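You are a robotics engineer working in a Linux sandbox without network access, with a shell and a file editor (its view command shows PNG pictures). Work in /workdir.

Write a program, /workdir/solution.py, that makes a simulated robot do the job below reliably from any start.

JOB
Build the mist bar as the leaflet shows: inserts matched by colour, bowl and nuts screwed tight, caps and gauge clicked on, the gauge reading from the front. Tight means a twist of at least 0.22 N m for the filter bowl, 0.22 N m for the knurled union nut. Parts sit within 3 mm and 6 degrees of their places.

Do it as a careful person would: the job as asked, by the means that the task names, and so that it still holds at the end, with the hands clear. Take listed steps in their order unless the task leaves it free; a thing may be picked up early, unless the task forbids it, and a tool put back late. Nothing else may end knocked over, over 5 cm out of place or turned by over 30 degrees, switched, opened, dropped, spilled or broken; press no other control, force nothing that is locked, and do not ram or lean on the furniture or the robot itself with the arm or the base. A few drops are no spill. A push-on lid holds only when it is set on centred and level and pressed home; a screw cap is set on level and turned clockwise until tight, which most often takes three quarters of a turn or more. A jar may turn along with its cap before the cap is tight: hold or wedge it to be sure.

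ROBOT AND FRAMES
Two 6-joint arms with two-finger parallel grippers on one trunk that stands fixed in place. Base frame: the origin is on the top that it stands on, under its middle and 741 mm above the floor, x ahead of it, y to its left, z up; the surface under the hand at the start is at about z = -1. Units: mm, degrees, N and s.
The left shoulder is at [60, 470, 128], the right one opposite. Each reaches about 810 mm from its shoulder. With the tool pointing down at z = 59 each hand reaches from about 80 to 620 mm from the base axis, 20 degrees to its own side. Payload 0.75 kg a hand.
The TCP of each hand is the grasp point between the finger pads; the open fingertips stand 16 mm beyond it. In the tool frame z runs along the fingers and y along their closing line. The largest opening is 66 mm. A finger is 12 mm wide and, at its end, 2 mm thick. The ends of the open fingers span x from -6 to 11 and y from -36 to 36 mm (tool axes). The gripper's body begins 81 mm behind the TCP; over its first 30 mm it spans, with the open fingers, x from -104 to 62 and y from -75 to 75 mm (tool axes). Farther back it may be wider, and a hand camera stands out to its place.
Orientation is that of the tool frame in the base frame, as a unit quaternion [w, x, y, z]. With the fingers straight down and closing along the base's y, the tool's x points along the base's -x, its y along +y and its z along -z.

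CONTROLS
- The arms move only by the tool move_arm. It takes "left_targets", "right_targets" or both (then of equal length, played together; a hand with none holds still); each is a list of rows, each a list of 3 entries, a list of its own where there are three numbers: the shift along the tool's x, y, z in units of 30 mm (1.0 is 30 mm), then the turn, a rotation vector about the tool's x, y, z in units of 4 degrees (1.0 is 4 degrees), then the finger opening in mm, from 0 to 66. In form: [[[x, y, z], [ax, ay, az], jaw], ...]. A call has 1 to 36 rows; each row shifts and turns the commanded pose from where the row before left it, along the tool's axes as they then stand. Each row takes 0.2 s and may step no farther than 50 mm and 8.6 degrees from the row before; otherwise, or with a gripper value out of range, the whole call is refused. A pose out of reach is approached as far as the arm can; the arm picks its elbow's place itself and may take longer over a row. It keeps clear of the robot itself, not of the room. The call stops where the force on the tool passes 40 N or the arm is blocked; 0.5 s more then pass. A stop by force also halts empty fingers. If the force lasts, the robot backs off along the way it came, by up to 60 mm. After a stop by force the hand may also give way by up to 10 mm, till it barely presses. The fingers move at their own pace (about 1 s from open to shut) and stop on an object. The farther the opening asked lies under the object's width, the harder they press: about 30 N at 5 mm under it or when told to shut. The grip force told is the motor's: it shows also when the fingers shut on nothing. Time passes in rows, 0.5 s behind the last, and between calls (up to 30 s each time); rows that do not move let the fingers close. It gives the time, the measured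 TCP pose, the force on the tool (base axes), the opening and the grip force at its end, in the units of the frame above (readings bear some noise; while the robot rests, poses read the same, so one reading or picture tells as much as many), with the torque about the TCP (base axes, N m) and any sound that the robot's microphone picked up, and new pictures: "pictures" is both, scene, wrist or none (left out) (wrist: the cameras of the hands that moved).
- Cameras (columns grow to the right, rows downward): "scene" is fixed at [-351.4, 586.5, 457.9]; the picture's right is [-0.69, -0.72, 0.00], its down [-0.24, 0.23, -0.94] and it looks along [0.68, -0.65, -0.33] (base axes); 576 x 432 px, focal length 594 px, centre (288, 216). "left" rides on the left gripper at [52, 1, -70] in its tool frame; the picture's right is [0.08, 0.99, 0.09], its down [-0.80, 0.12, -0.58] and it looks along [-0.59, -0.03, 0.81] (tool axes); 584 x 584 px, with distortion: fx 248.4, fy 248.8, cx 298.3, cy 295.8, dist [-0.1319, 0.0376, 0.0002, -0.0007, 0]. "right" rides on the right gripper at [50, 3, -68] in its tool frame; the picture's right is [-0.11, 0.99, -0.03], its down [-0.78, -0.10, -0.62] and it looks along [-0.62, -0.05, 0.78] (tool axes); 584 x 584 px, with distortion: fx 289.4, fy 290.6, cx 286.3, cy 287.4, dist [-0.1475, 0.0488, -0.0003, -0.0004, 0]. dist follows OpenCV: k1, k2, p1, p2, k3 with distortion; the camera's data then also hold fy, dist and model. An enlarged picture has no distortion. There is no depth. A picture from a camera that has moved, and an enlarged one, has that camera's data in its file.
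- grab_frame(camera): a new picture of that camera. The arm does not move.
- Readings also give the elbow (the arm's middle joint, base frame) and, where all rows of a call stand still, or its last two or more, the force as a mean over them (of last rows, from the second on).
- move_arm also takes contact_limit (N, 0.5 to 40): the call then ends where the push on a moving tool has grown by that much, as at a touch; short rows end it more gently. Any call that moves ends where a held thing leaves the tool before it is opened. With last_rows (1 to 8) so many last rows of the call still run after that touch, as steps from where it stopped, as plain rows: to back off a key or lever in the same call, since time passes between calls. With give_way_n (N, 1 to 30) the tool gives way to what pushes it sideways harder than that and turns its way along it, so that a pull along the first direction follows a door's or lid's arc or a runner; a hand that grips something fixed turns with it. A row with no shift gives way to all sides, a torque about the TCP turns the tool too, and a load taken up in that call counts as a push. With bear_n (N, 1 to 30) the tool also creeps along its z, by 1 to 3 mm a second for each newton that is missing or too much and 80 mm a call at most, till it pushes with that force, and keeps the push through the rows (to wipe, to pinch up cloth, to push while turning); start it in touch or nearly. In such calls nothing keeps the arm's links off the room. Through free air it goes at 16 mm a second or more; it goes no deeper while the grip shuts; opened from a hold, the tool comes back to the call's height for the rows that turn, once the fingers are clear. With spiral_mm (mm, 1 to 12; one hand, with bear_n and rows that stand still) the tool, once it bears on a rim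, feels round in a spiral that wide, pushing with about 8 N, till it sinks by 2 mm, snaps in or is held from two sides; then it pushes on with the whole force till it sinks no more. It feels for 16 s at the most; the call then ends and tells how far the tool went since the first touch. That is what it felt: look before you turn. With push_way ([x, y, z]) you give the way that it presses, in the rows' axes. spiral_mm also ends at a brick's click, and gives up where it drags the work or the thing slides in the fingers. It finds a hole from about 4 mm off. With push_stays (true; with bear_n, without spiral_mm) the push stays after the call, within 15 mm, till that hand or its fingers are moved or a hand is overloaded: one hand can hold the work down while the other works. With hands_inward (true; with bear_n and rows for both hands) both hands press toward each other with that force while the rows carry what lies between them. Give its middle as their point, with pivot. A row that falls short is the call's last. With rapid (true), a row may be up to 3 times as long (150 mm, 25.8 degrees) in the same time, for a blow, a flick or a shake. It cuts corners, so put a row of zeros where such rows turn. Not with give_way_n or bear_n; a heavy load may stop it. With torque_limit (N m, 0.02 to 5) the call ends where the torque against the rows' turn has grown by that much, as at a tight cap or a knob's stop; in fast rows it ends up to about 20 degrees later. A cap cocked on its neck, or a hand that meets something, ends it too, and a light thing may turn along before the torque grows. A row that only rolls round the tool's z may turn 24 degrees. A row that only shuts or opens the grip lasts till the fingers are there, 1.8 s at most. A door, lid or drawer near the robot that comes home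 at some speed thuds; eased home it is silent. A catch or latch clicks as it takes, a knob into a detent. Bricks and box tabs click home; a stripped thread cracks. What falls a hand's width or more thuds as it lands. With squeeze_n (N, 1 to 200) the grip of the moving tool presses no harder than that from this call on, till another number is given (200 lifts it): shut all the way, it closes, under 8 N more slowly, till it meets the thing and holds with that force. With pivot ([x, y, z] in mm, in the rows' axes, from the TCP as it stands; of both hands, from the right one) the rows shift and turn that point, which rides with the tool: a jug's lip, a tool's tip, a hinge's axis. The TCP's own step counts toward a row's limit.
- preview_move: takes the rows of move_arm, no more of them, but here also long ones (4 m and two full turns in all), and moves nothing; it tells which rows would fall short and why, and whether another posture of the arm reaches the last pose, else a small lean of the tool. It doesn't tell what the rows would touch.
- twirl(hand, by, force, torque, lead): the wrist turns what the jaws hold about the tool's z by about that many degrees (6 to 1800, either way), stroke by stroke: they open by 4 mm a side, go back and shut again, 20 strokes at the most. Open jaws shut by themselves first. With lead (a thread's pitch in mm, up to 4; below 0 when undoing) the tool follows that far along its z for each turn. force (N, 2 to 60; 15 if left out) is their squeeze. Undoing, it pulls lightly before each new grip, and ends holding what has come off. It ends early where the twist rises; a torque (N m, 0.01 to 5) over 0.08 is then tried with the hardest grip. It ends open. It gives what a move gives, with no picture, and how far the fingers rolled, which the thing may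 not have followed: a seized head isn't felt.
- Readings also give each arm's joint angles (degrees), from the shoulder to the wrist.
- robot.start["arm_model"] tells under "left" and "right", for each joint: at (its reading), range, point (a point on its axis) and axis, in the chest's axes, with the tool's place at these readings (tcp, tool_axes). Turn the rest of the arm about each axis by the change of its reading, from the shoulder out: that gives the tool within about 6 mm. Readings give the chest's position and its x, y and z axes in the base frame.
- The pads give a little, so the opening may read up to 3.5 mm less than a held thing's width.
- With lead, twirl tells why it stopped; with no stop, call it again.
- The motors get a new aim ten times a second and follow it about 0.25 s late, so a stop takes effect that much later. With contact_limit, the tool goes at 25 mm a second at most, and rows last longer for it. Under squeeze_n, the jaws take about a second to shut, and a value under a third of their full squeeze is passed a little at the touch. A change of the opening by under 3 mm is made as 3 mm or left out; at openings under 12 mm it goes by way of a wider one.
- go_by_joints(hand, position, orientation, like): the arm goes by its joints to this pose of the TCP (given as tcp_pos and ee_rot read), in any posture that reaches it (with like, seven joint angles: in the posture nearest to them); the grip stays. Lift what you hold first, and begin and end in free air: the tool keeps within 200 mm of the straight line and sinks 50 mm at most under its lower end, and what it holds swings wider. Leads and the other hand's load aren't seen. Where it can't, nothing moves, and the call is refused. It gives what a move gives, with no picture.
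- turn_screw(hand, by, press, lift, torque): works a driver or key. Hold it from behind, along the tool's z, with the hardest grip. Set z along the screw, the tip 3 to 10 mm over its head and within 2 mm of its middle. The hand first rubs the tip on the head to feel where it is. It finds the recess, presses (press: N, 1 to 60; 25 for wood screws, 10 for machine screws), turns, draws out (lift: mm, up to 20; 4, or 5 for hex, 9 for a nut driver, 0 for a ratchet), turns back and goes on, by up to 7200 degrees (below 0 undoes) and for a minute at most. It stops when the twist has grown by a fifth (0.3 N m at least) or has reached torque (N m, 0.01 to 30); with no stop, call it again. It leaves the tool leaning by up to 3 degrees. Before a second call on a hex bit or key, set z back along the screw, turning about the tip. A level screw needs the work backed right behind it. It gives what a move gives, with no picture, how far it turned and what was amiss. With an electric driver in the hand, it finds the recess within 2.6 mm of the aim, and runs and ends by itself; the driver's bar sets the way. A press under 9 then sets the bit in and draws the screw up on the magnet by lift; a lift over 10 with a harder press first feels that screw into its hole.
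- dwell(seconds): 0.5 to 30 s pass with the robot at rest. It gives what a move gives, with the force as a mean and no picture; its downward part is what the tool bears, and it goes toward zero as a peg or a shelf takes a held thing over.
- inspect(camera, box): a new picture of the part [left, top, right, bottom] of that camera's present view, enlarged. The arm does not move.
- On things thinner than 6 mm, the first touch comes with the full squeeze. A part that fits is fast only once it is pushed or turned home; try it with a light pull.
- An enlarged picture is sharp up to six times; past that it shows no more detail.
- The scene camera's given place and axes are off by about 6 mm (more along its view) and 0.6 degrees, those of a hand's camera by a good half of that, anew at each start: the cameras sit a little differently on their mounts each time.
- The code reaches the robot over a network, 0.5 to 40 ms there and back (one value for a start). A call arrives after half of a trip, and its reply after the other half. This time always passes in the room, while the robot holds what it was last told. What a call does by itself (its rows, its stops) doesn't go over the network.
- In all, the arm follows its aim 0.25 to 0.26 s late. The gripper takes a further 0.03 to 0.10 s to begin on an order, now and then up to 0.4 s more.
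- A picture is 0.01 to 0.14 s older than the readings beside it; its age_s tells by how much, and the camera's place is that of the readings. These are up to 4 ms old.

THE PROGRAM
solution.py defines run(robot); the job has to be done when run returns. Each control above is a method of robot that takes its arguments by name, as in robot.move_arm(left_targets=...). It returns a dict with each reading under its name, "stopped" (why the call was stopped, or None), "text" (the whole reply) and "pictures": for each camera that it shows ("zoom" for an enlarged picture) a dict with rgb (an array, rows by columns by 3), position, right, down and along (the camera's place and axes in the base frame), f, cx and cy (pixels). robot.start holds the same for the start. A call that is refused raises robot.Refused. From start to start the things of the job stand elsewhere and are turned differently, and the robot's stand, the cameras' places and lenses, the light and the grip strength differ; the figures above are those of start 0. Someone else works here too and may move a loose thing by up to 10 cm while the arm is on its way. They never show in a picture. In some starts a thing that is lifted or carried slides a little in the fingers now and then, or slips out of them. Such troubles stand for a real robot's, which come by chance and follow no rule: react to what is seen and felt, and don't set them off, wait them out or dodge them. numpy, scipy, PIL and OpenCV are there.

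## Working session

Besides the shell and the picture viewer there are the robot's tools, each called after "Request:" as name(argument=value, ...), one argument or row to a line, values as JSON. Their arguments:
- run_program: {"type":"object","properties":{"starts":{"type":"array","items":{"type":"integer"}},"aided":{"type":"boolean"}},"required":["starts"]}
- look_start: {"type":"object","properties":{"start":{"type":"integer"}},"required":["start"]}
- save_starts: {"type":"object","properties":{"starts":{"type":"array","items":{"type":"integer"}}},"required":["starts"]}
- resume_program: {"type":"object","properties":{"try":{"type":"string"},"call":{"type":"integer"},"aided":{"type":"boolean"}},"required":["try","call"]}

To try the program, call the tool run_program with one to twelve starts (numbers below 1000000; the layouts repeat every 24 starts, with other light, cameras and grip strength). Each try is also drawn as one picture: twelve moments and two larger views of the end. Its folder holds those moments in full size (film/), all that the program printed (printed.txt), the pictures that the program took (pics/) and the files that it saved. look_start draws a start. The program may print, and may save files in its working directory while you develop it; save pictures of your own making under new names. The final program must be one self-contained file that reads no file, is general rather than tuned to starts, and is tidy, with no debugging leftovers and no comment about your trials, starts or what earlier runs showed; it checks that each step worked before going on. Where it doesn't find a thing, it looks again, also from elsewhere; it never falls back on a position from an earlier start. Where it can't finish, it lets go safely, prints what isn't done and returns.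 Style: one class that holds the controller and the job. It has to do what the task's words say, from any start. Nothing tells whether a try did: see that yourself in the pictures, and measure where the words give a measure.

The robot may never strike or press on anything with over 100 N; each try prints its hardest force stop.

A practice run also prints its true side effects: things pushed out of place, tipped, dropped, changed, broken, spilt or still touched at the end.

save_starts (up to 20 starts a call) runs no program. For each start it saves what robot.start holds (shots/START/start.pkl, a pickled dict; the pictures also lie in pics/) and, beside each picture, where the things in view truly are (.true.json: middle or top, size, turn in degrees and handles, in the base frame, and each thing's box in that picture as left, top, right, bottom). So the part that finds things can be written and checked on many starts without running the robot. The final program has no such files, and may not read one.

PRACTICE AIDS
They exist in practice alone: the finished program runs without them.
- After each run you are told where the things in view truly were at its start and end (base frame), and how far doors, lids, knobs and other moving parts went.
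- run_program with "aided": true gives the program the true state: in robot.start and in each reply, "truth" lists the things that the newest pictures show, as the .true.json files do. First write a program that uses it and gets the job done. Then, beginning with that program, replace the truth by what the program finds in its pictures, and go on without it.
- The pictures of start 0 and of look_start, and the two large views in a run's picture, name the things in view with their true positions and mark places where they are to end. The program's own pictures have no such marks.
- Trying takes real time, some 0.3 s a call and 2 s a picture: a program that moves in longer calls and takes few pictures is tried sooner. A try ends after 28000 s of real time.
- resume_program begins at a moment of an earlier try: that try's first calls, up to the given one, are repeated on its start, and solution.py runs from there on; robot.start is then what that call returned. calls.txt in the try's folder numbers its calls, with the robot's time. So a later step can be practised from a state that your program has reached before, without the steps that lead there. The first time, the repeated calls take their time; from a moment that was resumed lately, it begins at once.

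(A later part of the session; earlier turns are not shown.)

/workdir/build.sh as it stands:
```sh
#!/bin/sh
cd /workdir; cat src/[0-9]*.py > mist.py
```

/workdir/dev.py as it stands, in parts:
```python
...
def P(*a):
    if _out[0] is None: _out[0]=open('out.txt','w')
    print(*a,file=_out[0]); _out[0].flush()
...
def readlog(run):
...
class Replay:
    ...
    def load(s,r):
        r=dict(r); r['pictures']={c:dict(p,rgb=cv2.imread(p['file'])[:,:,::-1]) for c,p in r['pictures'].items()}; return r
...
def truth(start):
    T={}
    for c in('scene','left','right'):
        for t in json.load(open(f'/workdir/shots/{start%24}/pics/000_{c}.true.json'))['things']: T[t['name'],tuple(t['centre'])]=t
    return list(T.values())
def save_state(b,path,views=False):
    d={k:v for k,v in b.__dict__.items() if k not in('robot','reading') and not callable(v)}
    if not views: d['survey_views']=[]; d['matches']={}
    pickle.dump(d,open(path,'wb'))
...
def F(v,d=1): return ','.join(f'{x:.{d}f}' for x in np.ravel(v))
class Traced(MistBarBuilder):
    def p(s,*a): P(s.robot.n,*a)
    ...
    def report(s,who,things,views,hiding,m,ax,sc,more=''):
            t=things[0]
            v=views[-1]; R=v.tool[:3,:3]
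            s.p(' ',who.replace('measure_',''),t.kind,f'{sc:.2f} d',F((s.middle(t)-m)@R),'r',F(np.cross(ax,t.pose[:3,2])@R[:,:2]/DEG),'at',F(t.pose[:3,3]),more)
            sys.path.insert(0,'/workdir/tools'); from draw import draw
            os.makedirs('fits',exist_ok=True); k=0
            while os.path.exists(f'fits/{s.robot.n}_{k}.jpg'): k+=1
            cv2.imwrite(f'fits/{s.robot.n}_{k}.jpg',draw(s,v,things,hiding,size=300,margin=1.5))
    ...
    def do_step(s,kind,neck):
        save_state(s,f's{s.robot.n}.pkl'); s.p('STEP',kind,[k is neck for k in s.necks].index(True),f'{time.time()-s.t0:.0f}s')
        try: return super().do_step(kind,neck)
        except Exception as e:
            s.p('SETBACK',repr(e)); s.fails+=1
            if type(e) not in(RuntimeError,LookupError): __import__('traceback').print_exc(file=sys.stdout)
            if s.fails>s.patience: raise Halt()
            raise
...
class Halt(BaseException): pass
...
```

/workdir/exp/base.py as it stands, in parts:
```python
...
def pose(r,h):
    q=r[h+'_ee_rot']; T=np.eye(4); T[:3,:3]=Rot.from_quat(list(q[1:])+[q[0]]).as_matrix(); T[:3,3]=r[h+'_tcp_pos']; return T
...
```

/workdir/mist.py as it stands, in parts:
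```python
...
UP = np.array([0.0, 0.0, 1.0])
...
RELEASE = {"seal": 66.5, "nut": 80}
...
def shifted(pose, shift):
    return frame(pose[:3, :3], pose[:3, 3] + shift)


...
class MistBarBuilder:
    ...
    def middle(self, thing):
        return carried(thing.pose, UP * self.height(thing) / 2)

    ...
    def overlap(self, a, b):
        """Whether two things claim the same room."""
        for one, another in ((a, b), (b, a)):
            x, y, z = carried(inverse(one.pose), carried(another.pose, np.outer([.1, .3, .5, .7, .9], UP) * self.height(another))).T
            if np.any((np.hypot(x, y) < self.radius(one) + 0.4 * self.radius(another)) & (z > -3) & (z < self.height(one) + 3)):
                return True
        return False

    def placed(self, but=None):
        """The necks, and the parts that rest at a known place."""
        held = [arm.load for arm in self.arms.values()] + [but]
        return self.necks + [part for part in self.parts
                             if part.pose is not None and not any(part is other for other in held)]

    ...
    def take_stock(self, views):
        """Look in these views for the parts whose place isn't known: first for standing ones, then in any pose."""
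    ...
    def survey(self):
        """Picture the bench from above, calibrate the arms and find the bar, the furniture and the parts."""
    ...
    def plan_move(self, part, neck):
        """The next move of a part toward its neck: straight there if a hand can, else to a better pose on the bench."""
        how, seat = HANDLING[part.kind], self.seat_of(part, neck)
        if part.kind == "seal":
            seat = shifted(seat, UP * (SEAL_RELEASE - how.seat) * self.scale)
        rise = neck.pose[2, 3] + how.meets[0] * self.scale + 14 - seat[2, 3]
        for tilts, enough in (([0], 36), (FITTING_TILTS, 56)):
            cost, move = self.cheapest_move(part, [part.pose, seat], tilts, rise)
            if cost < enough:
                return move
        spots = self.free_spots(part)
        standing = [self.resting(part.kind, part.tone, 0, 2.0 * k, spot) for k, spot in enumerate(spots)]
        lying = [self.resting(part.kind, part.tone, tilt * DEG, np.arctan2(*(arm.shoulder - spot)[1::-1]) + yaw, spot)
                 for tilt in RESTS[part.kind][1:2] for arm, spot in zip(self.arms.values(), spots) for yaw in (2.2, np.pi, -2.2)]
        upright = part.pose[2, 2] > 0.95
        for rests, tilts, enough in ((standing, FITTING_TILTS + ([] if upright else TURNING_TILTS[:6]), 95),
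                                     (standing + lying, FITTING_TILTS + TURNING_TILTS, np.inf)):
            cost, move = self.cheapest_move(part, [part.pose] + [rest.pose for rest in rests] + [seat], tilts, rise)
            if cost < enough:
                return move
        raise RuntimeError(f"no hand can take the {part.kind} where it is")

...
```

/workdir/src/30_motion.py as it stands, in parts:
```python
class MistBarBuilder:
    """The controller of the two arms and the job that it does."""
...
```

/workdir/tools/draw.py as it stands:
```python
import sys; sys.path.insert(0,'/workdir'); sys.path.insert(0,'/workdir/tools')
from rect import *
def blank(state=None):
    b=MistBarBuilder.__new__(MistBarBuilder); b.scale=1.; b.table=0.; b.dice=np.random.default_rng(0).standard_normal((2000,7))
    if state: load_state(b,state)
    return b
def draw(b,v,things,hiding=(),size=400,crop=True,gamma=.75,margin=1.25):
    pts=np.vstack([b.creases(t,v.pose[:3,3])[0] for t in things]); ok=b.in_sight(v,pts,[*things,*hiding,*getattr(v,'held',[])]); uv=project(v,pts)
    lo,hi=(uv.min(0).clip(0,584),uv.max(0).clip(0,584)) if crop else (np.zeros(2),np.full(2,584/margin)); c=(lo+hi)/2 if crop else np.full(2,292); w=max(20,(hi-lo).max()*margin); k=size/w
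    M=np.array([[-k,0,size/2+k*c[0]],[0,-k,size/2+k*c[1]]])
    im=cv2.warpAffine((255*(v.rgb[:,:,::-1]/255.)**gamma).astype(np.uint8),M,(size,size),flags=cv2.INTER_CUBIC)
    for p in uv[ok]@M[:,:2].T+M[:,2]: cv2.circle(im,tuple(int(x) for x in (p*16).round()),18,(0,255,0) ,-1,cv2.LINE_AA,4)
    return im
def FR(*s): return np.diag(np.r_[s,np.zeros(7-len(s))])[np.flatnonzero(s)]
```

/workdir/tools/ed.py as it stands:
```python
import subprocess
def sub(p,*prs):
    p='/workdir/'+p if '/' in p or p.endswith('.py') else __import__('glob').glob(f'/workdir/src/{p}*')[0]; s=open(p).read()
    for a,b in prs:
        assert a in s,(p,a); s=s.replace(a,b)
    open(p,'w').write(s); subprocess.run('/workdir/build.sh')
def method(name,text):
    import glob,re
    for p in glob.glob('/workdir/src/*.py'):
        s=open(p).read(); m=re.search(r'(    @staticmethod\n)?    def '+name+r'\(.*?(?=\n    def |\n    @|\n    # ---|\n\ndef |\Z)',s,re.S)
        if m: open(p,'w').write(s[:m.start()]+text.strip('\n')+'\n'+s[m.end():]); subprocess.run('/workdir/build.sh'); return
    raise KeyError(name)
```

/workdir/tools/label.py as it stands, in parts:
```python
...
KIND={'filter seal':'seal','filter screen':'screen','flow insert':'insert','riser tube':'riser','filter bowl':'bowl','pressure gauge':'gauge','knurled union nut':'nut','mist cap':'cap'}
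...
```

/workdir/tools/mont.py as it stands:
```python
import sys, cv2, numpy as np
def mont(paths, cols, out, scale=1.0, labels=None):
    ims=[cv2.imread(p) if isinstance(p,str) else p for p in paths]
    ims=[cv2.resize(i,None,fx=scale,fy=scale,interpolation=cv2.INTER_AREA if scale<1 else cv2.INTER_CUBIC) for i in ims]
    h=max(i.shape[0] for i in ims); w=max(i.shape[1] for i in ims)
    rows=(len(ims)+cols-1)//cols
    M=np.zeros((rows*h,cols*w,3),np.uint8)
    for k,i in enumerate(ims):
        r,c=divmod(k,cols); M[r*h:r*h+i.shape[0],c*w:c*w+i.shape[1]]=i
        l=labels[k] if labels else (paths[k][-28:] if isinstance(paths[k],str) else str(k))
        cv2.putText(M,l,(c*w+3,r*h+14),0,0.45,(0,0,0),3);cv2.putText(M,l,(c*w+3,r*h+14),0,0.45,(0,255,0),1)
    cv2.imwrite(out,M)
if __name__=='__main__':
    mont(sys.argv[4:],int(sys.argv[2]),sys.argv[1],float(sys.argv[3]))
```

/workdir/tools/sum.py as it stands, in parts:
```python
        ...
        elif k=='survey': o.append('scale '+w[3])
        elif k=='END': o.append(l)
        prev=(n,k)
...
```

Request:
run_program(
  starts=[25,27,32,38],
)

```text
start 25: the program ran to its end; ended at 161 s after 82 calls; force stops 0; side effects: none; picture: runs/038_start25/film.png
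truly, at the start (base frame, mm): filter seal middle [488.0, -421.0, 19.0], turned 153.0 degrees; filter screen middle [627.0, -98.0, 26.0], turned 55.0 degrees; flow insert middle [438.0, 355.0, 19.0], turned -145.0 degrees; riser tube middle [522.0, 219.0, 31.0], turned 57.0 degrees; flow insert middle [427.0, 230.0, 19.0], turned 141.0 degrees; riser tube middle [227.0, 130.0, 31.0], turned -74.0 degrees; flow insert middle [432.0, 292.0, 19.0], turned 84.0 degrees; riser tube middle [534.0, 172.0, 31.0], turned -122.0 degrees; filter bowl middle [402.0, -404.0, 30.0], turned 23.0 degrees; pressure gauge middle [369.0, -162.0, 14.0], turned 69.0 degrees; knurled union nut middle [319.0, 240.0, 15.0], turned -53.0 degrees; mist cap middle [359.0, 239.0, 16.0], turned 180.0 degrees; knurled union nut middle [334.0, 316.0, 15.0], turned 177.0 degrees; mist cap middle [385.0, 288.0, 16.0], turned 53.0 degrees; knurled union nut middle [311.0, 366.0, 15.0], turned 163.0 degrees; mist cap middle [384.0, 371.0, 16.0], turned 117.0 degrees
truly, at the end (base frame, mm): filter seal middle [488.0, -421.0, 19.0], turned 153.0 degrees; filter screen middle [627.0, -98.0, 26.0], turned 55.0 degrees; flow insert middle [438.0, 355.0, 19.0], turned -145.0 degrees; riser tube middle [522.0, 219.0, 31.0], turned 57.0 degrees; flow insert middle [427.0, 230.0, 19.0], turned 141.0 degrees; riser tube middle [227.0, 130.0, 31.0], turned -74.0 degrees; flow insert middle [432.0, 292.0, 19.0], turned 84.0 degrees; riser tube middle [534.0, 172.0, 31.0], turned -122.0 degrees; filter bowl middle [402.0, -404.0, 30.0], turned 23.0 degrees; pressure gauge middle [369.0, -162.0, 14.0], turned 69.0 degrees; knurled union nut middle [319.0, 240.0, 15.0], turned -53.0 degrees; mist cap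 middle [359.0, 239.0, 16.0], turned 180.0 degrees; knurled union nut middle [334.0, 316.0, 15.0], turned 177.0 degrees; mist cap middle [385.0, 288.0, 16.0], turned 53.0 degrees; knurled union nut middle [311.0, 366.0, 15.0], turned 163.0 degrees; mist cap middle [384.0, 371.0, 16.0], turned 117.0 degrees
SE' is not defined
Setback: name 'SEAL_RELEASE' is not defined
Traceback (most recent call last):
  File "/workdir/dev.py", line 125, in do_step
    try: return super().do_step(kind,neck)
                ~~~~~~~~~~~~~~~^^^^^^^^^^^
  File "/workdir/mist.py", line 1692, in do_step
    move = self.approach(part, neck)
  File "/workdir/mist.py", line 1472, in approach
    move, before = self.plan_move(part, neck), part.pose
                   ~~~~~~~~~~~~~~^^^^^^^^^^^^
  File "/workdir/dev.py", line 112, in plan_move
    t=time.process_time(); m=super().plan_move(part,neck)
                             ~~~~~~~~~~~~~~~~~^^^^^^^^^^^
  File "/workdir/mist.py", line 1223, in plan_move
    seat = shifted(seat, UP * (SEAL_RELEASE - how.seat) * self.scale)
                               ^^^^^^^^^^^^
NameError: name 'SEAL_RELEASE' is not defined
Setback: name 'SEAL_RELEASE' is not defined
Traceback (most recent call last):
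  File "/workdir/dev.py", line 125, in do_step
    try: return super().do_step(kind,neck)
                ~~~~~~~~~~~~~~~^^^^^^^^^^^
  File "/workdir/mist.py", line 1692, in do_step
    move = self.approach(part, neck)
  File "/workdir/mist.py", line 1472, in approach
    move, before = self.plan_move(part, neck), part.pose
                   ~~~~~~~~~~~~~~^^^^^^^^^^^^
  File "/workdir/dev.py", line 112, in plan_move
    t=time.process_time(); m=super().plan_move(part,neck)
                             ~~~~~~~~~~~~~~~~~^^^^^^^^^^^
  File "/workdir/mist.py", line 1223, in plan_move
    seat = shifted(seat, UP * (SEAL_RELEASE - how.seat) * self.scale)
                               ^^^^^^^^^^^^
NameError: name 'SEAL_RELEASE' is not defined
Setback: name 'SEAL_RELEASE' is not defined
Traceback (most recent call last):
  File "/workdir/dev.py", line 125, in do_step
    try: return super().do_step(kind,neck)
                ~~~~~~~~~~~~~~~^^^^^^^^^^^
  File "/workdir/mist.py", line 1692, in do_step
    move = self.approach(part, neck)
  File "/workdir/mist.py", line 1472, in approach
    move, before = self.plan_move(part, neck), part.pose
                   ~~~~~~~~~~~~~~^^^^^^^^^^^^
  File "/workdir/dev.py", line 112, in plan_move
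    t=time.process_time(); m=super().plan_move(part,neck)
                             ~~~~~~~~~~~~~~~~~^^^^^^^^^^^
  File "/workdir/mist.py", line 1223, in plan_move
    seat = shifted(seat, UP * (SEAL_RELEASE - how.seat) * self.scale)
                               ^^^^^^^^^^^^
NameError: name 'SEAL_RELEASE' is not defined

start 27: the program ran to its end; ended at 172 s after 84 calls; force stops 0; side effects: none; picture: runs/038_start27/film.png
truly, at the start (base frame, mm): filter seal middle [205.0, 285.0, 15.0], turned -132.0 degrees; filter screen middle [416.0, 227.0, 22.0], turned 12.0 degrees; flow insert middle [346.0, -413.0, 15.0], turned 35.0 degrees; riser tube middle [351.0, -81.0, 27.0], turned 106.0 degrees; flow insert middle [289.0, -304.0, 15.0], turned -118.0 degrees; riser tube middle [243.0, -147.0, 0.0], turned 20.0 degrees; flow insert middle [318.0, -359.0, 15.0], turned -82.0 degrees; riser tube middle [304.0, -562.0, 27.0], turned 3.0 degrees; filter bowl middle [307.0, 264.0, 26.0], turned -19.0 degrees; pressure gauge middle [304.0, 93.0, 10.0], turned 78.0 degrees; knurled union nut middle [401.0, -252.0, 11.0], turned -157.0 degrees; mist cap middle [345.0, -277.0, 12.0], turned -165.0 degrees; knurled union nut middle [434.0, -313.0, 11.0], turned 150.0 degrees; mist cap middle [372.0, -341.0, 12.0], turned -91.0 degrees; knurled union nut middle [447.0, -364.0, 11.0], turned 102.0 degrees; mist cap middle [387.0, -397.0, 12.0], turned -63.0 degrees
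truly, at the end (base frame, mm): filter screen middle [416.0, 227.0, 22.0], turned 12.0 degrees; flow insert middle [346.0, -413.0, 15.0], turned 35.0 degrees; riser tube middle [351.0, -81.0, 27.0], turned 106.0 degrees; flow insert middle [289.0, -304.0, 15.0], turned -118.0 degrees; riser tube middle [243.0, -147.0, 0.0], turned 20.0 degrees; flow insert middle [318.0, -359.0, 15.0], turned -82.0 degrees; riser tube middle [304.0, -562.0, 27.0], turned 3.0 degrees; filter bowl middle [307.0, 264.0, 26.0], turned -19.0 degrees; pressure gauge middle [304.0, 93.0, 10.0], turned 78.0 degrees; knurled union nut middle [401.0, -252.0, 11.0], turned -157.0 degrees; mist cap middle [345.0, -277.0, 12.0], turned -165.0 degrees; knurled union nut middle [434.0, -313.0, 11.0], turned 150.0 degrees; mist cap middle [372.0, -341.0, 12.0], turned -91.0 degrees; knurled union nut middle [447.0, -364.0, 11.0], turned 102.0 degrees; mist cap middle [387.0, -397.0, 12.0], turned -63.0 degrees; outlet parts board middle [395.0, -318.0, 2.0], turned -62.0 degrees
SE' is not defined
Setback: name 'SEAL_RELEASE' is not defined
Traceback (most recent call last):
  File "/workdir/dev.py", line 125, in do_step
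    try: return super().do_step(kind,neck)
                ~~~~~~~~~~~~~~~^^^^^^^^^^^
  File "/workdir/mist.py", line 1692, in do_step
    move = self.approach(part, neck)
  File "/workdir/mist.py", line 1472, in approach
    move, before = self.plan_move(part, neck), part.pose
                   ~~~~~~~~~~~~~~^^^^^^^^^^^^
  File "/workdir/dev.py", line 112, in plan_move
    t=time.process_time(); m=super().plan_move(part,neck)
                             ~~~~~~~~~~~~~~~~~^^^^^^^^^^^
  File "/workdir/mist.py", line 1223, in plan_move
    seat = shifted(seat, UP * (SEAL_RELEASE - how.seat) * self.scale)
                               ^^^^^^^^^^^^
NameError: name 'SEAL_RELEASE' is not defined
Setback: name 'SEAL_RELEASE' is not defined
Traceback (most recent call last):
  File "/workdir/dev.py", line 125, in do_step
    try: return super().do_step(kind,neck)
                ~~~~~~~~~~~~~~~^^^^^^^^^^^
  File "/workdir/mist.py", line 1692, in do_step
    move = self.approach(part, neck)
  File "/workdir/mist.py", line 1472, in approach
    move, before = self.plan_move(part, neck), part.pose
                   ~~~~~~~~~~~~~~^^^^^^^^^^^^
  File "/workdir/dev.py", line 112, in plan_move
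    t=time.process_time(); m=super().plan_move(part,neck)
                             ~~~~~~~~~~~~~~~~~^^^^^^^^^^^
  File "/workdir/mist.py", line 1223, in plan_move
    seat = shifted(seat, UP * (SEAL_RELEASE - how.seat) * self.scale)
                               ^^^^^^^^^^^^
NameError: name 'SEAL_RELEASE' is not defined
Setback: name 'SEAL_RELEASE' is not defined
Traceback (most recent call last):
  File "/workdir/dev.py", line 125, in do_step
    try: return super().do_step(kind,neck)
                ~~~~~~~~~~~~~~~^^^^^^^^^^^
  File "/workdir/mist.py", line 1692, in do_step
    move = self.approach(part, neck)
  File "/workdir/mist.py", line 1472, in approach
    move, before = self.plan_move(part, neck), part.pose
                   ~~~~~~~~~~~~~~^^^^^^^^^^^^
  File "/workdir/dev.py", line 112, in plan_move
    t=time.process_time(); m=super().plan_move(part,neck)
                             ~~~~~~~~~~~~~~~~~^^^^^^^^^^^
  File "/workdir/mist.py", line 1223, in plan_move
    seat = shifted(seat, UP * (SEAL_RELEASE - how.seat) * self.scale)
                               ^^^^^^^^^^^^
NameError: name 'SEAL_RELEASE' is not defined

start 32: the program ran to its end; ended at 147 s after 64 calls; force stops 0; side effects: none; picture: runs/038_start32/film.png
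truly, at the start (base frame, mm): filter seal middle [299.0, 279.0, 22.0], turned -73.0 degrees; filter screen middle [22.0, 155.0, 28.0], turned -39.0 degrees; riser tube middle [384.0, 32.0, 33.0], turned -137.0 degrees; flow insert middle [135.0, -251.0, 22.0], turned -126.0 degrees; riser tube middle [100.0, -89.0, 33.0], turned 147.0 degrees; flow insert middle [162.0, -304.0, 22.0], turned 117.0 degrees; riser tube middle [394.0, -327.0, 33.0], turned -133.0 degrees; filter bowl middle [440.0, 415.0, 22.0], turned 109.0 degrees; pressure gauge middle [388.0, 201.0, 35.0], turned 74.0 degrees; knurled union nut middle [281.0, -233.0, 17.0], turned 166.0 degrees; mist cap middle [199.0, -237.0, 18.0], turned -116.0 degrees; knurled union nut middle [267.0, -290.0, 17.0], turned -74.0 degrees; mist cap middle [225.0, -294.0, 18.0], turned -27.0 degrees; knurled union nut middle [280.0, -349.0, 17.0], turned -82.0 degrees; mist cap middle [218.0, -360.0, 18.0], turned -26.0 degrees; filter parts board middle [344.0, 241.0, 12.0], turned -86.0 degrees
truly, at the end (base frame, mm): filter seal middle [299.0, 279.0, 22.0], turned -73.0 degrees; filter screen middle [22.0, 155.0, 28.0], turned -39.0 degrees; flow insert middle [171.0, -364.0, 22.0], turned 145.0 degrees; riser tube middle [384.0, 32.0, 33.0], turned -137.0 degrees; flow insert middle [135.0, -251.0, 22.0], turned -126.0 degrees; riser tube middle [100.0, -89.0, 33.0], turned 147.0 degrees; flow insert middle [162.0, -304.0, 22.0], turned 117.0 degrees; riser tube middle [394.0, -327.0, 33.0], turned -133.0 degrees; filter bowl middle [440.0, 415.0, 22.0], turned 109.0 degrees; pressure gauge middle [388.0, 201.0, 35.0], turned 74.0 degrees; knurled union nut middle [281.0, -233.0, 17.0], turned 166.0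 degrees; mist cap middle [199.0, -237.0, 18.0], turned -116.0 degrees; knurled union nut middle [267.0, -290.0, 17.0], turned -74.0 degrees; mist cap middle [225.0, -294.0, 18.0], turned -27.0 degrees; knurled union nut middle [280.0, -349.0, 17.0], turned -82.0 degrees; mist cap middle [218.0, -360.0, 18.0], turned -26.0 degrees
SE' is not defined
Setback: name 'SEAL_RELEASE' is not defined
Traceback (most recent call last):
  File "/workdir/dev.py", line 125, in do_step
    try: return super().do_step(kind,neck)
                ~~~~~~~~~~~~~~~^^^^^^^^^^^
  File "/workdir/mist.py", line 1692, in do_step
    move = self.approach(part, neck)
  File "/workdir/mist.py", line 1472, in approach
    move, before = self.plan_move(part, neck), part.pose
                   ~~~~~~~~~~~~~~^^^^^^^^^^^^
  File "/workdir/dev.py", line 112, in plan_move
    t=time.process_time(); m=super().plan_move(part,neck)
                             ~~~~~~~~~~~~~~~~~^^^^^^^^^^^
  File "/workdir/mist.py", line 1223, in plan_move
    seat = shifted(seat, UP * (SEAL_RELEASE - how.seat) * self.scale)
                               ^^^^^^^^^^^^
NameError: name 'SEAL_RELEASE' is not defined
Setback: name 'SEAL_RELEASE' is not defined
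Traceback (most recent call last):
  File "/workdir/dev.py", line 125, in do_step
    try: return super().do_step(kind,neck)
                ~~~~~~~~~~~~~~~^^^^^^^^^^^
  File "/workdir/mist.py", line 1692, in do_step
    move = self.approach(part, neck)
  File "/workdir/mist.py", line 1472, in approach
    move, before = self.plan_move(part, neck), part.pose
                   ~~~~~~~~~~~~~~^^^^^^^^^^^^
  File "/workdir/dev.py", line 112, in plan_move
    t=time.process_time(); m=super().plan_move(part,neck)
                             ~~~~~~~~~~~~~~~~~^^^^^^^^^^^
  File "/workdir/mist.py", line 1223, in plan_move
    seat = shifted(seat, UP * (SEAL_RELEASE - how.seat) * self.scale)
                               ^^^^^^^^^^^^
NameError: name 'SEAL_RELEASE' is not defined
Setback: name 'SEAL_RELEASE' is not defined
Traceback (most recent call last):
  File "/workdir/dev.py", line 125, in do_step
    try: return super().do_step(kind,neck)
                ~~~~~~~~~~~~~~~^^^^^^^^^^^
  File "/workdir/mist.py", line 1692, in do_step
    move = self.approach(part, neck)
  File "/workdir/mist.py", line 1472, in approach
    move, before = self.plan_move(part, neck), part.pose
                   ~~~~~~~~~~~~~~^^^^^^^^^^^^
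  File "/workdir/dev.py", line 112, in plan_move
    t=time.process_time(); m=super().plan_move(part,neck)
                             ~~~~~~~~~~~~~~~~~^^^^^^^^^^^
  File "/workdir/mist.py", line 1223, in plan_move
    seat = shifted(seat, UP * (SEAL_RELEASE - how.seat) * self.scale)
                               ^^^^^^^^^^^^
NameError: name 'SEAL_RELEASE' is not defined

start 38: the program ran to its end; ended at 128 s after 61 calls; force stops 0; side effects: none; picture: runs/038_start38/film.png
truly, at the start (base frame, mm): filter seal middle [227.0, 398.0, 23.0], turned 3.0 degrees; filter screen middle [94.0, 91.0, 30.0], turned 156.0 degrees; flow insert middle [109.0, -285.0, 23.0], turned -72.0 degrees; riser tube middle [372.0, -441.0, 35.0], turned -178.0 degrees; flow insert middle [186.0, -163.0, 23.0], turned 31.0 degrees; riser tube middle [378.0, 51.0, 35.0], turned -10.0 degrees; flow insert middle [134.0, -229.0, 23.0], turned -81.0 degrees; riser tube middle [445.0, -160.0, 35.0], turned 28.0 degrees; filter bowl middle [336.0, 421.0, 28.0], turned 107.0 degrees; pressure gauge middle [248.0, 257.0, 28.0], turned 76.0 degrees; knurled union nut middle [273.0, -230.0, 19.0], turned 5.0 degrees; mist cap middle [218.0, -203.0, 20.0], turned -66.0 degrees; knurled union nut middle [239.0, -269.0, 19.0], turned -151.0 degrees; mist cap middle [191.0, -262.0, 20.0], turned 125.0 degrees; knurled union nut middle [208.0, -326.0, 19.0], turned 12.0 degrees; mist cap middle [155.0, -311.0, 20.0], turned -138.0 degrees
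truly, at the end (base frame, mm): filter seal middle [227.0, 398.0, 23.0], turned 3.0 degrees; filter screen middle [94.0, 91.0, 30.0], turned 156.0 degrees; flow insert middle [109.0, -285.0, 23.0], turned -72.0 degrees; riser tube middle [372.0, -441.0, 35.0], turned -178.0 degrees; flow insert middle [186.0, -163.0, 23.0], turned 31.0 degrees; riser tube middle [378.0, 51.0, 35.0], turned -10.0 degrees; flow insert middle [134.0, -229.0, 23.0], turned -81.0 degrees; riser tube middle [445.0, -160.0, 35.0], turned 28.0 degrees; filter bowl middle [336.0, 421.0, 28.0], turned 107.0 degrees; pressure gauge middle [248.0, 257.0, 28.0], turned 76.0 degrees; knurled union nut middle [273.0, -230.0, 19.0], turned 5.0 degrees; mist cap middle [218.0, -203.0, 20.0], turned -66.0 degrees; knurled union nut middle [239.0, -269.0, 19.0], turned -151.0 degrees; mist cap middle [191.0, -262.0, 20.0], turned 125.0 degrees; knurled union nut middle [208.0, -326.0, 19.0], turned 12.0 degrees; mist cap middle [155.0, -311.0, 20.0], turned -138.0 degrees
SE' is not defined
Setback: name 'SEAL_RELEASE' is not defined
Traceback (most recent call last):
  File "/workdir/dev.py", line 125, in do_step
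    try: return super().do_step(kind,neck)
                ~~~~~~~~~~~~~~~^^^^^^^^^^^
  File "/workdir/mist.py", line 1692, in do_step
    move = self.approach(part, neck)
  File "/workdir/mist.py", line 1472, in approach
    move, before = self.plan_move(part, neck), part.pose
                   ~~~~~~~~~~~~~~^^^^^^^^^^^^
  File "/workdir/dev.py", line 112, in plan_move
    t=time.process_time(); m=super().plan_move(part,neck)
                             ~~~~~~~~~~~~~~~~~^^^^^^^^^^^
  File "/workdir/mist.py", line 1223, in plan_move
    seat = shifted(seat, UP * (SEAL_RELEASE - how.seat) * self.scale)
                               ^^^^^^^^^^^^
NameError: name 'SEAL_RELEASE' is not defined
Setback: name 'SEAL_RELEASE' is not defined
Traceback (most recent call last):
  File "/workdir/dev.py", line 125, in do_step
    try: return super().do_step(kind,neck)
                ~~~~~~~~~~~~~~~^^^^^^^^^^^
  File "/workdir/mist.py", line 1692, in do_step
    move = self.approach(part, neck)
  File "/workdir/mist.py", line 1472, in approach
    move, before = self.plan_move(part, neck), part.pose
                   ~~~~~~~~~~~~~~^^^^^^^^^^^^
  File "/workdir/dev.py", line 112, in plan_move
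    t=time.process_time(); m=super().plan_move(part,neck)
                             ~~~~~~~~~~~~~~~~~^^^^^^^^^^^
  File "/workdir/mist.py", line 1223, in plan_move
    seat = shifted(seat, UP * (SEAL_RELEASE - how.seat) * self.scale)
                               ^^^^^^^^^^^^
NameError: name 'SEAL_RELEASE' is not defined
Setback: name 'SEAL_RELEASE' is not defined
Traceback (most recent call last):
  File "/workdir/dev.py", line 125, in do_step
    try: return super().do_step(kind,neck)
                ~~~~~~~~~~~~~~~^^^^^^^^^^^
  File "/workdir/mist.py", line 1692, in do_step
    move = self.approach(part, neck)
  File "/workdir/mist.py", line 1472, in approach
    move, before = self.plan_move(part, neck), part.pose
                   ~~~~~~~~~~~~~~^^^^^^^^^^^^
  File "/workdir/dev.py", line 112, in plan_move
    t=time.process_time(); m=super().plan_move(part,neck)
                             ~~~~~~~~~~~~~~~~~^^^^^^^^^^^
  File "/workdir/mist.py", line 1223, in plan_move
    seat = shifted(seat, UP * (SEAL_RELEASE - how.seat) * self.scale)
                               ^^^^^^^^^^^^
NameError: name 'SEAL_RELEASE' is not defined
```

```bash
cd /workdir && cat > tools/lint.py <<'EOF'
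import ast,builtins,re,sys
src=open('/workdir/mist.py').read(); t=ast.parse(src)
import dis,types
code=compile(src,'m','exec'); top=set(i.argval for i in dis.get_instructions(code) if i.opname in('STORE_NAME','STORE_GLOBAL'))
def walk(c):
    for i in dis.get_instructions(c):
        if i.opname=='LOAD_GLOBAL' and i.argval not in top and not hasattr(builtins,i.argval): print('UNDEFINED',i.argval,c.co_name)
    for k in c.co_consts:
        if isinstance(k,types.CodeType): walk(k)
walk(code)
cls=[n for n in t.body if isinstance(n,ast.ClassDef)][0]
meth={f.name:f for f in cls.body if isinstance(f,ast.FunctionDef)}
A=[n for n in ast.walk(cls) if isinstance(n,ast.Attribute) and isinstance(n.value,ast.Name) and n.value.id=='self']
st={a.attr for a in A if isinstance(a.ctx,ast.Store)}
for a in A:
    if a.attr not in st and a.attr not in meth: print('NO ATTR',a.attr,a.lineno)
for n in ast.walk(cls):
    if isinstance(n,ast.Call) and n.func in A and n.func.attr in meth and not any(isinstance(x,ast.Starred) for x in n.args):
        f=meth[n.func.attr]; names=[x.arg for x in f.args.args if x.arg!='self']; need=len(names)-len(f.args.defaults)
        if len(n.args)>len(names) and not f.args.vararg or len(n.args)+len(n.keywords)<need or any(k.arg and k.arg not in names and not f.args.kwarg for k in n.keywords): print('BAD CALL',n.func.attr,n.lineno)
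for name in list(top)+list(meth):
    if len(re.findall(r'\b'+name+r'\b',src))==1 and name not in('run','__init__'): print('unused',name)
for i,l in enumerate(src.splitlines()):
    if len(l)>125: print('long',i+1)
EOF
echo 'python3 tools/lint.py' >> build.sh
cat > /tmp/e2.py <<'EOF'
import sys; sys.path.insert(0,'/workdir/tools')
import ed,subprocess
ed.subprocess=type('S',(),{'run':staticmethod(lambda *a:None)})
from ed import sub
sub('70',('''        if part.kind == "seal":
            seat = shifted(seat, UP * (SEAL_RELEASE - how.seat) * self.scale)
''','''        seat = shifted(seat, UP * (RELEASE.get(part.kind, how.seat) - how.seat) * self.scale)
'''))
sub('dev.py',("__import__('traceback').print_exc(file=sys.stdout)","P(0,'TRACE',__import__('traceback').format_exc()[-700:].replace('\\n',' | ')); raise Halt()"))
EOF
python3 /tmp/e2.py; sed -i "s#; subprocess.run('/workdir/build.sh')##; 1s#.*#import subprocess,atexit; atexit.register(lambda:subprocess.run('/workdir/build.sh'))#" tools/ed.py; sed -i "s/elif k=='END'/elif k in('END','TRACE','recovered')/" tools/sum.py; ./build.sh; python3 tools/sum.py 038 | cut -c1-300 | grep -v SETBACK
```

```text
long 952
long 953
long 983
long 1177
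long 1231
long 1718
== 038_start25 sea0@81 sea0@82 sea0@82 sea0@82 sea0@82
   63 conf cap 0.55; 81 stock 16 missing ['cap', 'cap'] ['bowl 405,-401,29 t93']; scale 1.057; 
== 038_start27 sea0@83 sea0@84 sea0@84 sea0@84 sea0@84
   63 conf cap 0.57; 78 conf cap 0.48; 83 stock 16 missing ['cap'] ['bowl 309,268,25 t93', 'riser 248,-144,2 t94', 'cap 173,276,2 t89']; scale 1.033; 
== 038_start32 sea0@63 sea0@64 sea0@64 sea0@64 sea0@64
   63 conf cap 0.68; 63 stock 16 ['bowl 429,418,23 t93']; scale 1.026; 
== 038_start38 sea0@61 sea0@61 sea0@61 sea0@61 sea0@61
   61 stock 16 ['bowl 342,419,27 t81']; scale 1.041; 
```

```bash
cd /workdir && cat tools/t_stock.py tools/pics.py; grep -n "confirm" runs/038_start25/out.txt runs/038_start27/out.txt | awk 'NR%2==0' | cut -d: -f3- | cut -c1-90; python3 - <<'EOF'
import sys; sys.path.insert(0,'/workdir')
from dev import *
print([n for n,name,kw,r in readlog('runs/038_start25') if name=='inspect'][22:])
EOF
```

```text
"""replay a run's survey up to take_stock, cache it, then test take_stock against truth"""
import sys; sys.path.insert(0,'/workdir/tools')
from label import *
def surveyed(run):
    f=f'/workdir/runs/{run}/survey.pkl'
    if not os.path.exists(f):
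        b=MistBarBuilder(Replay('/workdir/runs/'+run)); b.take_stock=lambda v,p:setattr(b,'V',v); b.survey(); b.survey_views=[]
        for v in b.V: v.tones={}; v.codes=None
        save_state(b,f)
    return blank(f)
if __name__=='__main__':
  for run in sys.argv[1:]:
    b=surveyed(run); n=int(run.split('start')[1]); T=[t for t in truth(n) if t['name'] in KIND]; G=[]; f=b.fit; t0=time.time()
    def spy(th,*a): th[0].score=f(th,*a); G.append(th[0]); return th[0].score
    b.fit=spy; b.take_stock(b.V,b.parts)
    good=lambda g:any(KIND[t['name']]==g.kind and np.linalg.norm((b.middle(g)-t['centre'])*(1,1,.3))<14 and abs(abs(g.pose[2,2])-abs(np.cos(t['tilt']*DEG)))<.4 for t in T)
    def s(g): return f'{g.score:.2f}/{g.likeness:.2f}'.replace('0.','.')
    print(run,f'{time.time()-t0:.0f}s',' '.join(p.kind[:3]+('-MISSING' if p.pose is None else s(next(g for g in G if g.pose is p.pose))+('' if good(p) else '-WRONG')) for p in b.parts))
    print('    false:',' '.join(f"{g.kind}{np.arccos(g.pose[2,2].clip(-1,1))/DEG:.0f}:{s(g)}@{next((l.kind for l in b.placed() if b.overlap(l,g)),F(b.middle(g),0))}" for g in sorted(G,key=lambda g:-g.worth) if not good(g) and g.worth>.38)[:260],flush=True)
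import sys; sys.path.insert(0,'/workdir'); sys.path.insert(0,'/workdir/tools')
from dev import *
from mont import mont
run='/workdir/runs/'+sys.argv[1]; size=int(sys.argv[2]); L=readlog(run); off=0
if os.path.exists(run+'/out.txt') and 'survey' not in open(run+'/out.txt').read(): off=0
files={n:r['pictures']['zoom']['file'] for n,_,_,r in L if 'zoom' in r.get('pictures',{})}
ims=[];lab=[]
for a in sys.argv[3:]:
    lo,hi=(map(int,a.strip('f').split('-')) if '-' in a else [int(a.strip('f'))]*2)
    for n in range(lo,hi+1):
        for f in (sorted(glob.glob(f'{run}/fits/{n}_*.jpg')) if a.endswith('f') else [files[n]] if n in files else []):
            im=cv2.imread(f); im=im if a.endswith('f') else im[::-1,::-1]; ims.append(cv2.resize(im,None,fx=size/max(im.shape),fy=size/max(im.shape),interpolation=cv2.INTER_AREA)); lab.append(str(n))
mont(ims,min(len(ims),max(1,1300//size)),'/workdir/viz/m.png',1,lab)
63   confirm cap 0.55 d -0.3,0.0,0.5 r 0.0,0.0 at 378.3,374.9,3.8 
65   confirm cap 0.09 d -0.3,0.1,0.6 r -0.3,-0.4 at 346.7,236.2,17.4 
67   confirm cap 0.14 d -0.2,-1.9,0.4 r -0.6,1.6 at 361.7,235.2,16.8 
69   confirm cap 0.17 d 0.0,0.0,0.0 r 0.0,0.0 at 380.1,291.3,-12.2 
71   confirm cap 0.20 d -0.2,0.0,0.8 r 0.0,0.0 at 354.2,242.3,-11.6 
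73   confirm cap 0.17 d 0.1,0.1,-0.1 r 0.1,0.1 at 363.4,235.1,12.3 
75   confirm cap 0.10 d -0.4,0.2,1.2 r 1.0,-0.4 at 357.6,251.4,13.7 
77   confirm cap 0.11 d -0.1,0.0,0.2 r -0.0,-0.1 at 345.6,242.6,9.1 
79   confirm cap 0.11 d 0.2,-0.4,-0.0 r -0.2,0.4 at 350.6,254.8,18.7 
81   confirm cap 0.09 d -0.1,-0.0,0.2 r 0.0,-0.0 at 376.5,299.5,10.8 
63   confirm cap 0.57 d -0.1,0.0,0.6 r 0.0,0.0 at 351.0,-273.6,1.5 
65   confirm cap 0.07 d 0.9,-0.1,-0.1 r -0.3,-0.0 at 380.5,-345.5,6.7 
67   confirm cap 0.09 d -0.5,-0.0,0.9 r 0.0,0.0 at 388.9,-392.3,0.7 
69   confirm cap 0.10 d 0.2,-0.0,-0.6 r 0.0,0.0 at 374.5,-337.2,-3.2 
71   confirm cap 0.16 d 0.2,-0.1,0.0 r 0.1,0.0 at 388.9,-344.3,6.9 
73   confirm cap 0.06 d -0.1,-0.1,-0.1 r 0.0,0.0 at 307.6,-352.9,-13.1 
75   confirm cap 0.12 d -0.1,-0.0,0.3 r -0.2,0.6 at 391.9,-334.5,3.0 
78   confirm cap 0.48 d -1.6,-0.8,-1.2 r 0.0,0.0 at 162.6,275.1,1.6 
81   confirm cap 0.07 d 1.0,-0.2,-0.2 r -0.5,-0.3 at 375.0,-326.8,10.4 
83   confirm cap 0.06 d -1.0,1.4,0.4 r 0.4,-0.0 at 374.3,-342.7,3.2 
[50, 52, 54, 57, 59, 61, 63, 65, 67, 69, 71, 73, 75, 77, 79, 81]
```

```bash
cd /workdir && python3 tools/pics.py 038_start25 420 50-54 63-67 && cp viz/m.png viz/m1.png && python3 tools/pics.py 038_start27 320 50-54 78
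```

```text
(no output)
```

View /workdir/viz/m1.png

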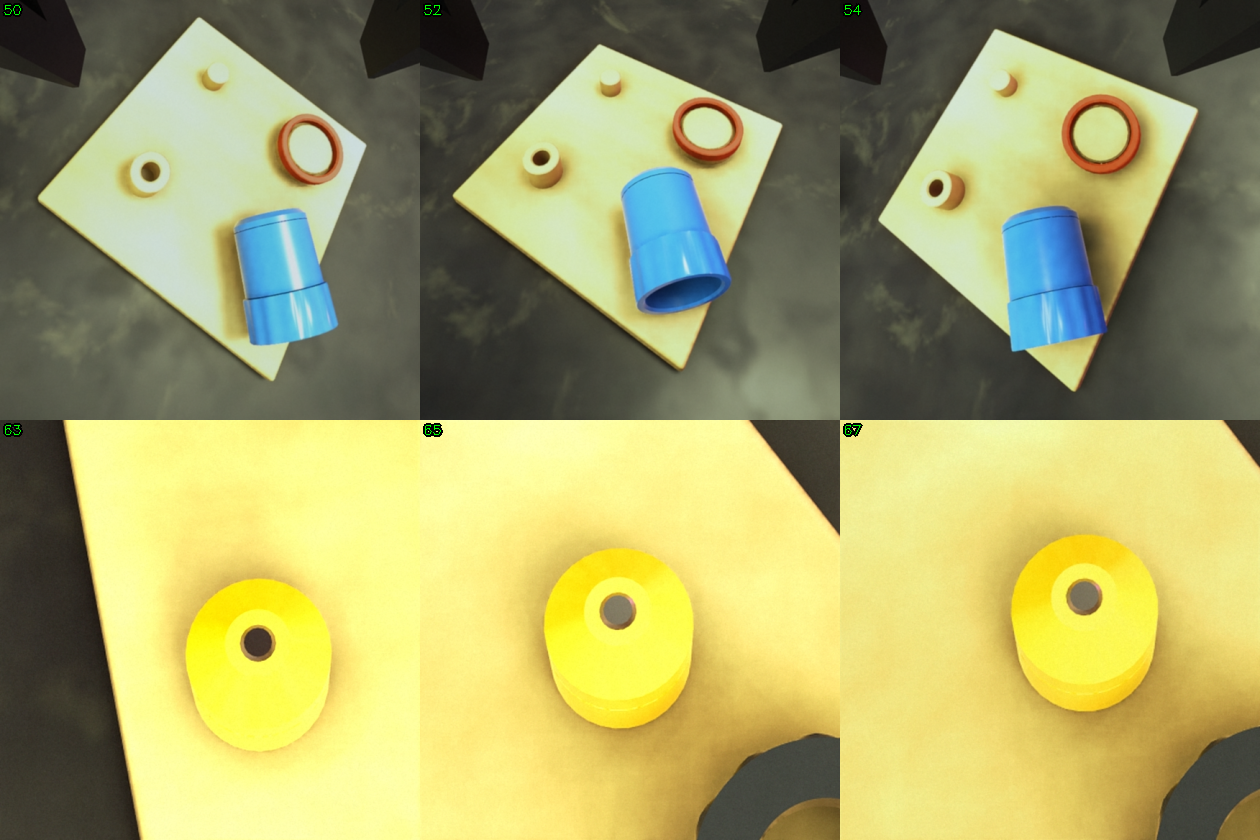

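View /workdir/viz/m.png

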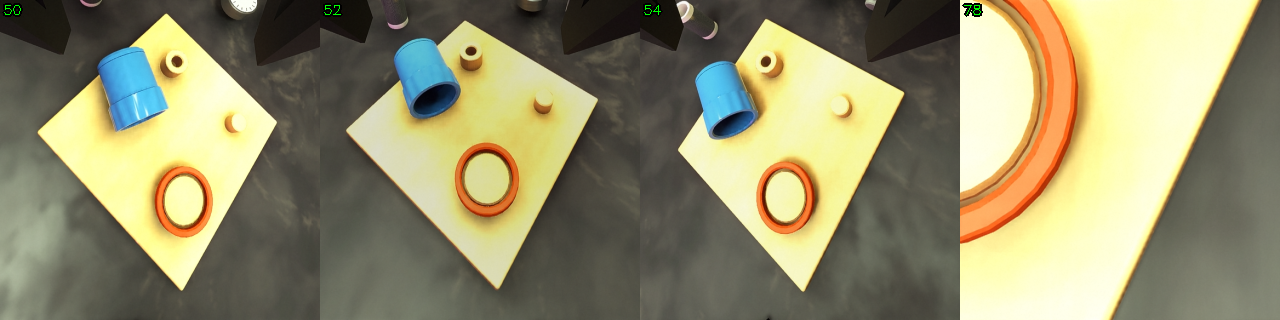

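```bash
cd /workdir && cat > tools/t_stock.py <<'EOF'
"""replay a run's survey up to take_stock, cache it, then list the guesses against truth"""
import sys; sys.path.insert(0,'/workdir/tools')
from label import *
class Loose(Replay):
    """replay that follows the log picture by picture"""
    def __getattr__(s,name):
        def f(**kw):
            if name=='inspect':
                s.n+=1
                while s.L[s.n][1]!='inspect': s.n+=1
                return s.load(s.L[s.n][3])
            k=s.n+1
            while s.L[k][1]!='inspect': k+=1
            while 'clock' not in s.L[k][3]: k-=1
            return dict(s.L[k][3],pictures={},stopped=None)
        return f
def surveyed(run):
    f=f'/workdir/runs/{run}/survey.pkl'
    if not os.path.exists(f):
        b=MistBarBuilder(Loose('/workdir/runs/'+run)); b.take_stock=lambda v:setattr(b,'V',v); b.survey(); b.survey_views=[]
        for v in b.V: v.tones={}; v.codes=None
        save_state(b,f)
    return blank(f)
if __name__=='__main__':
  for run in sys.argv[1:]:
    b=surveyed(run); n=int(run.split('start')[1]); T=[t for t in truth(n) if t['name'] in KIND]; G=[]; f=b.fit; t0=time.time()
    def spy(th,*a): th[0].at=b.middle(th[0]); th[0].score=f(th,*a); G.append(th[0]); return th[0].score
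    good=lambda g:any(KIND[t['name']]==g.kind and np.linalg.norm((b.middle(g)-t['centre'])*(1,1,.3))<14 and abs(abs(g.pose[2,2])-abs(np.cos(t['tilt']*DEG)))<.4 for t in T)
    C=[]; b.fit=spy; b.confirm=lambda g:C.append(g) or good(g); b.take_stock(b.V)
    def s(g): return f'{g.score:.2f}/{g.likeness:.2f}'.replace('0.','.')
    print(run,f'{time.time()-t0:.0f}s looks',len(C),' '.join(p.kind[:3]+('-MISSING' if p.pose is None else s(g)+('' if good(p) else '-WRONG')) for p in b.parts for g in [next((g for g in G if g.pose is p.pose),None)] if g is None or g.worth<.65 or not good(p)))
    print('    false:',' '.join(f"{g.kind}{np.arccos(g.pose[2,2].clip(-1,1))/DEG:.0f}:{s(g)}@{next((l.kind for l in b.placed() if b.overlap(l,g)),F(b.middle(g),0))}" for g in sorted(G,key=lambda g:-g.worth) if not good(g) and g.worth>.45)[:160],flush=True)
    if os.environ.get('V'): print('   ',[f'{s(g)} {F(g.at,0)}>{F(b.middle(g),0)}' for g in G if g.kind=='cap' and g.pose[2,2]>.9][:8],[F(t['centre'],0) for t in T if KIND[t['name']]=='cap'],b.table)
EOF
rm -f runs/*/survey.pkl; (V=1 python3 tools/t_stock.py 038_start25 & V=1 python3 tools/t_stock.py 038_start27; wait) 2>&1 | tail -12; python3 tools/pics.py 038_start25 420 57-61
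```

```text
038_start27 12s looks 4 cap.19/.53 cap.19/.53 cap.32/.52
    false: 
    ['.10/.64 338,-405,3>336,-404,11', '.15/.64 308,-352,3>310,-357,-1', '.09/.59 322,-375,3>322,-378,12', '.12/.53 175,270,3>172,281,7', '.19/.53 372,-338,13>374,-338,10', '.07/.53 430,-362,3>428,-363,2', '.19/.53 388,-390,13>388,-393,14', '.32/.52 345,-278,13>351,-273,13'] ['345,-277,12', '372,-341,12', '387,-397,12'] -8.191849039084753
038_start25 11s looks 5 sea.46/.42 cap.23/.45 cap.22/.48 cap.40/.55
    false: 
    ['.40/.55 378,375,5>377,375,16', '.10/.52 455,-408,16>457,-411,18', '.12/.49 320,345,5>315,343,6', '.14/.48 432,380,5>436,381,2', '.22/.48 375,295,5>380,291,-0', '.14/.48 295,392,5>294,392,-2', '.18/.46 518,-328,5>524,-333,-2', '.23/.45 352,248,5>354,243,1'] ['359,239,16', '385,288,16', '384,371,16'] -5.5642319127373145
```

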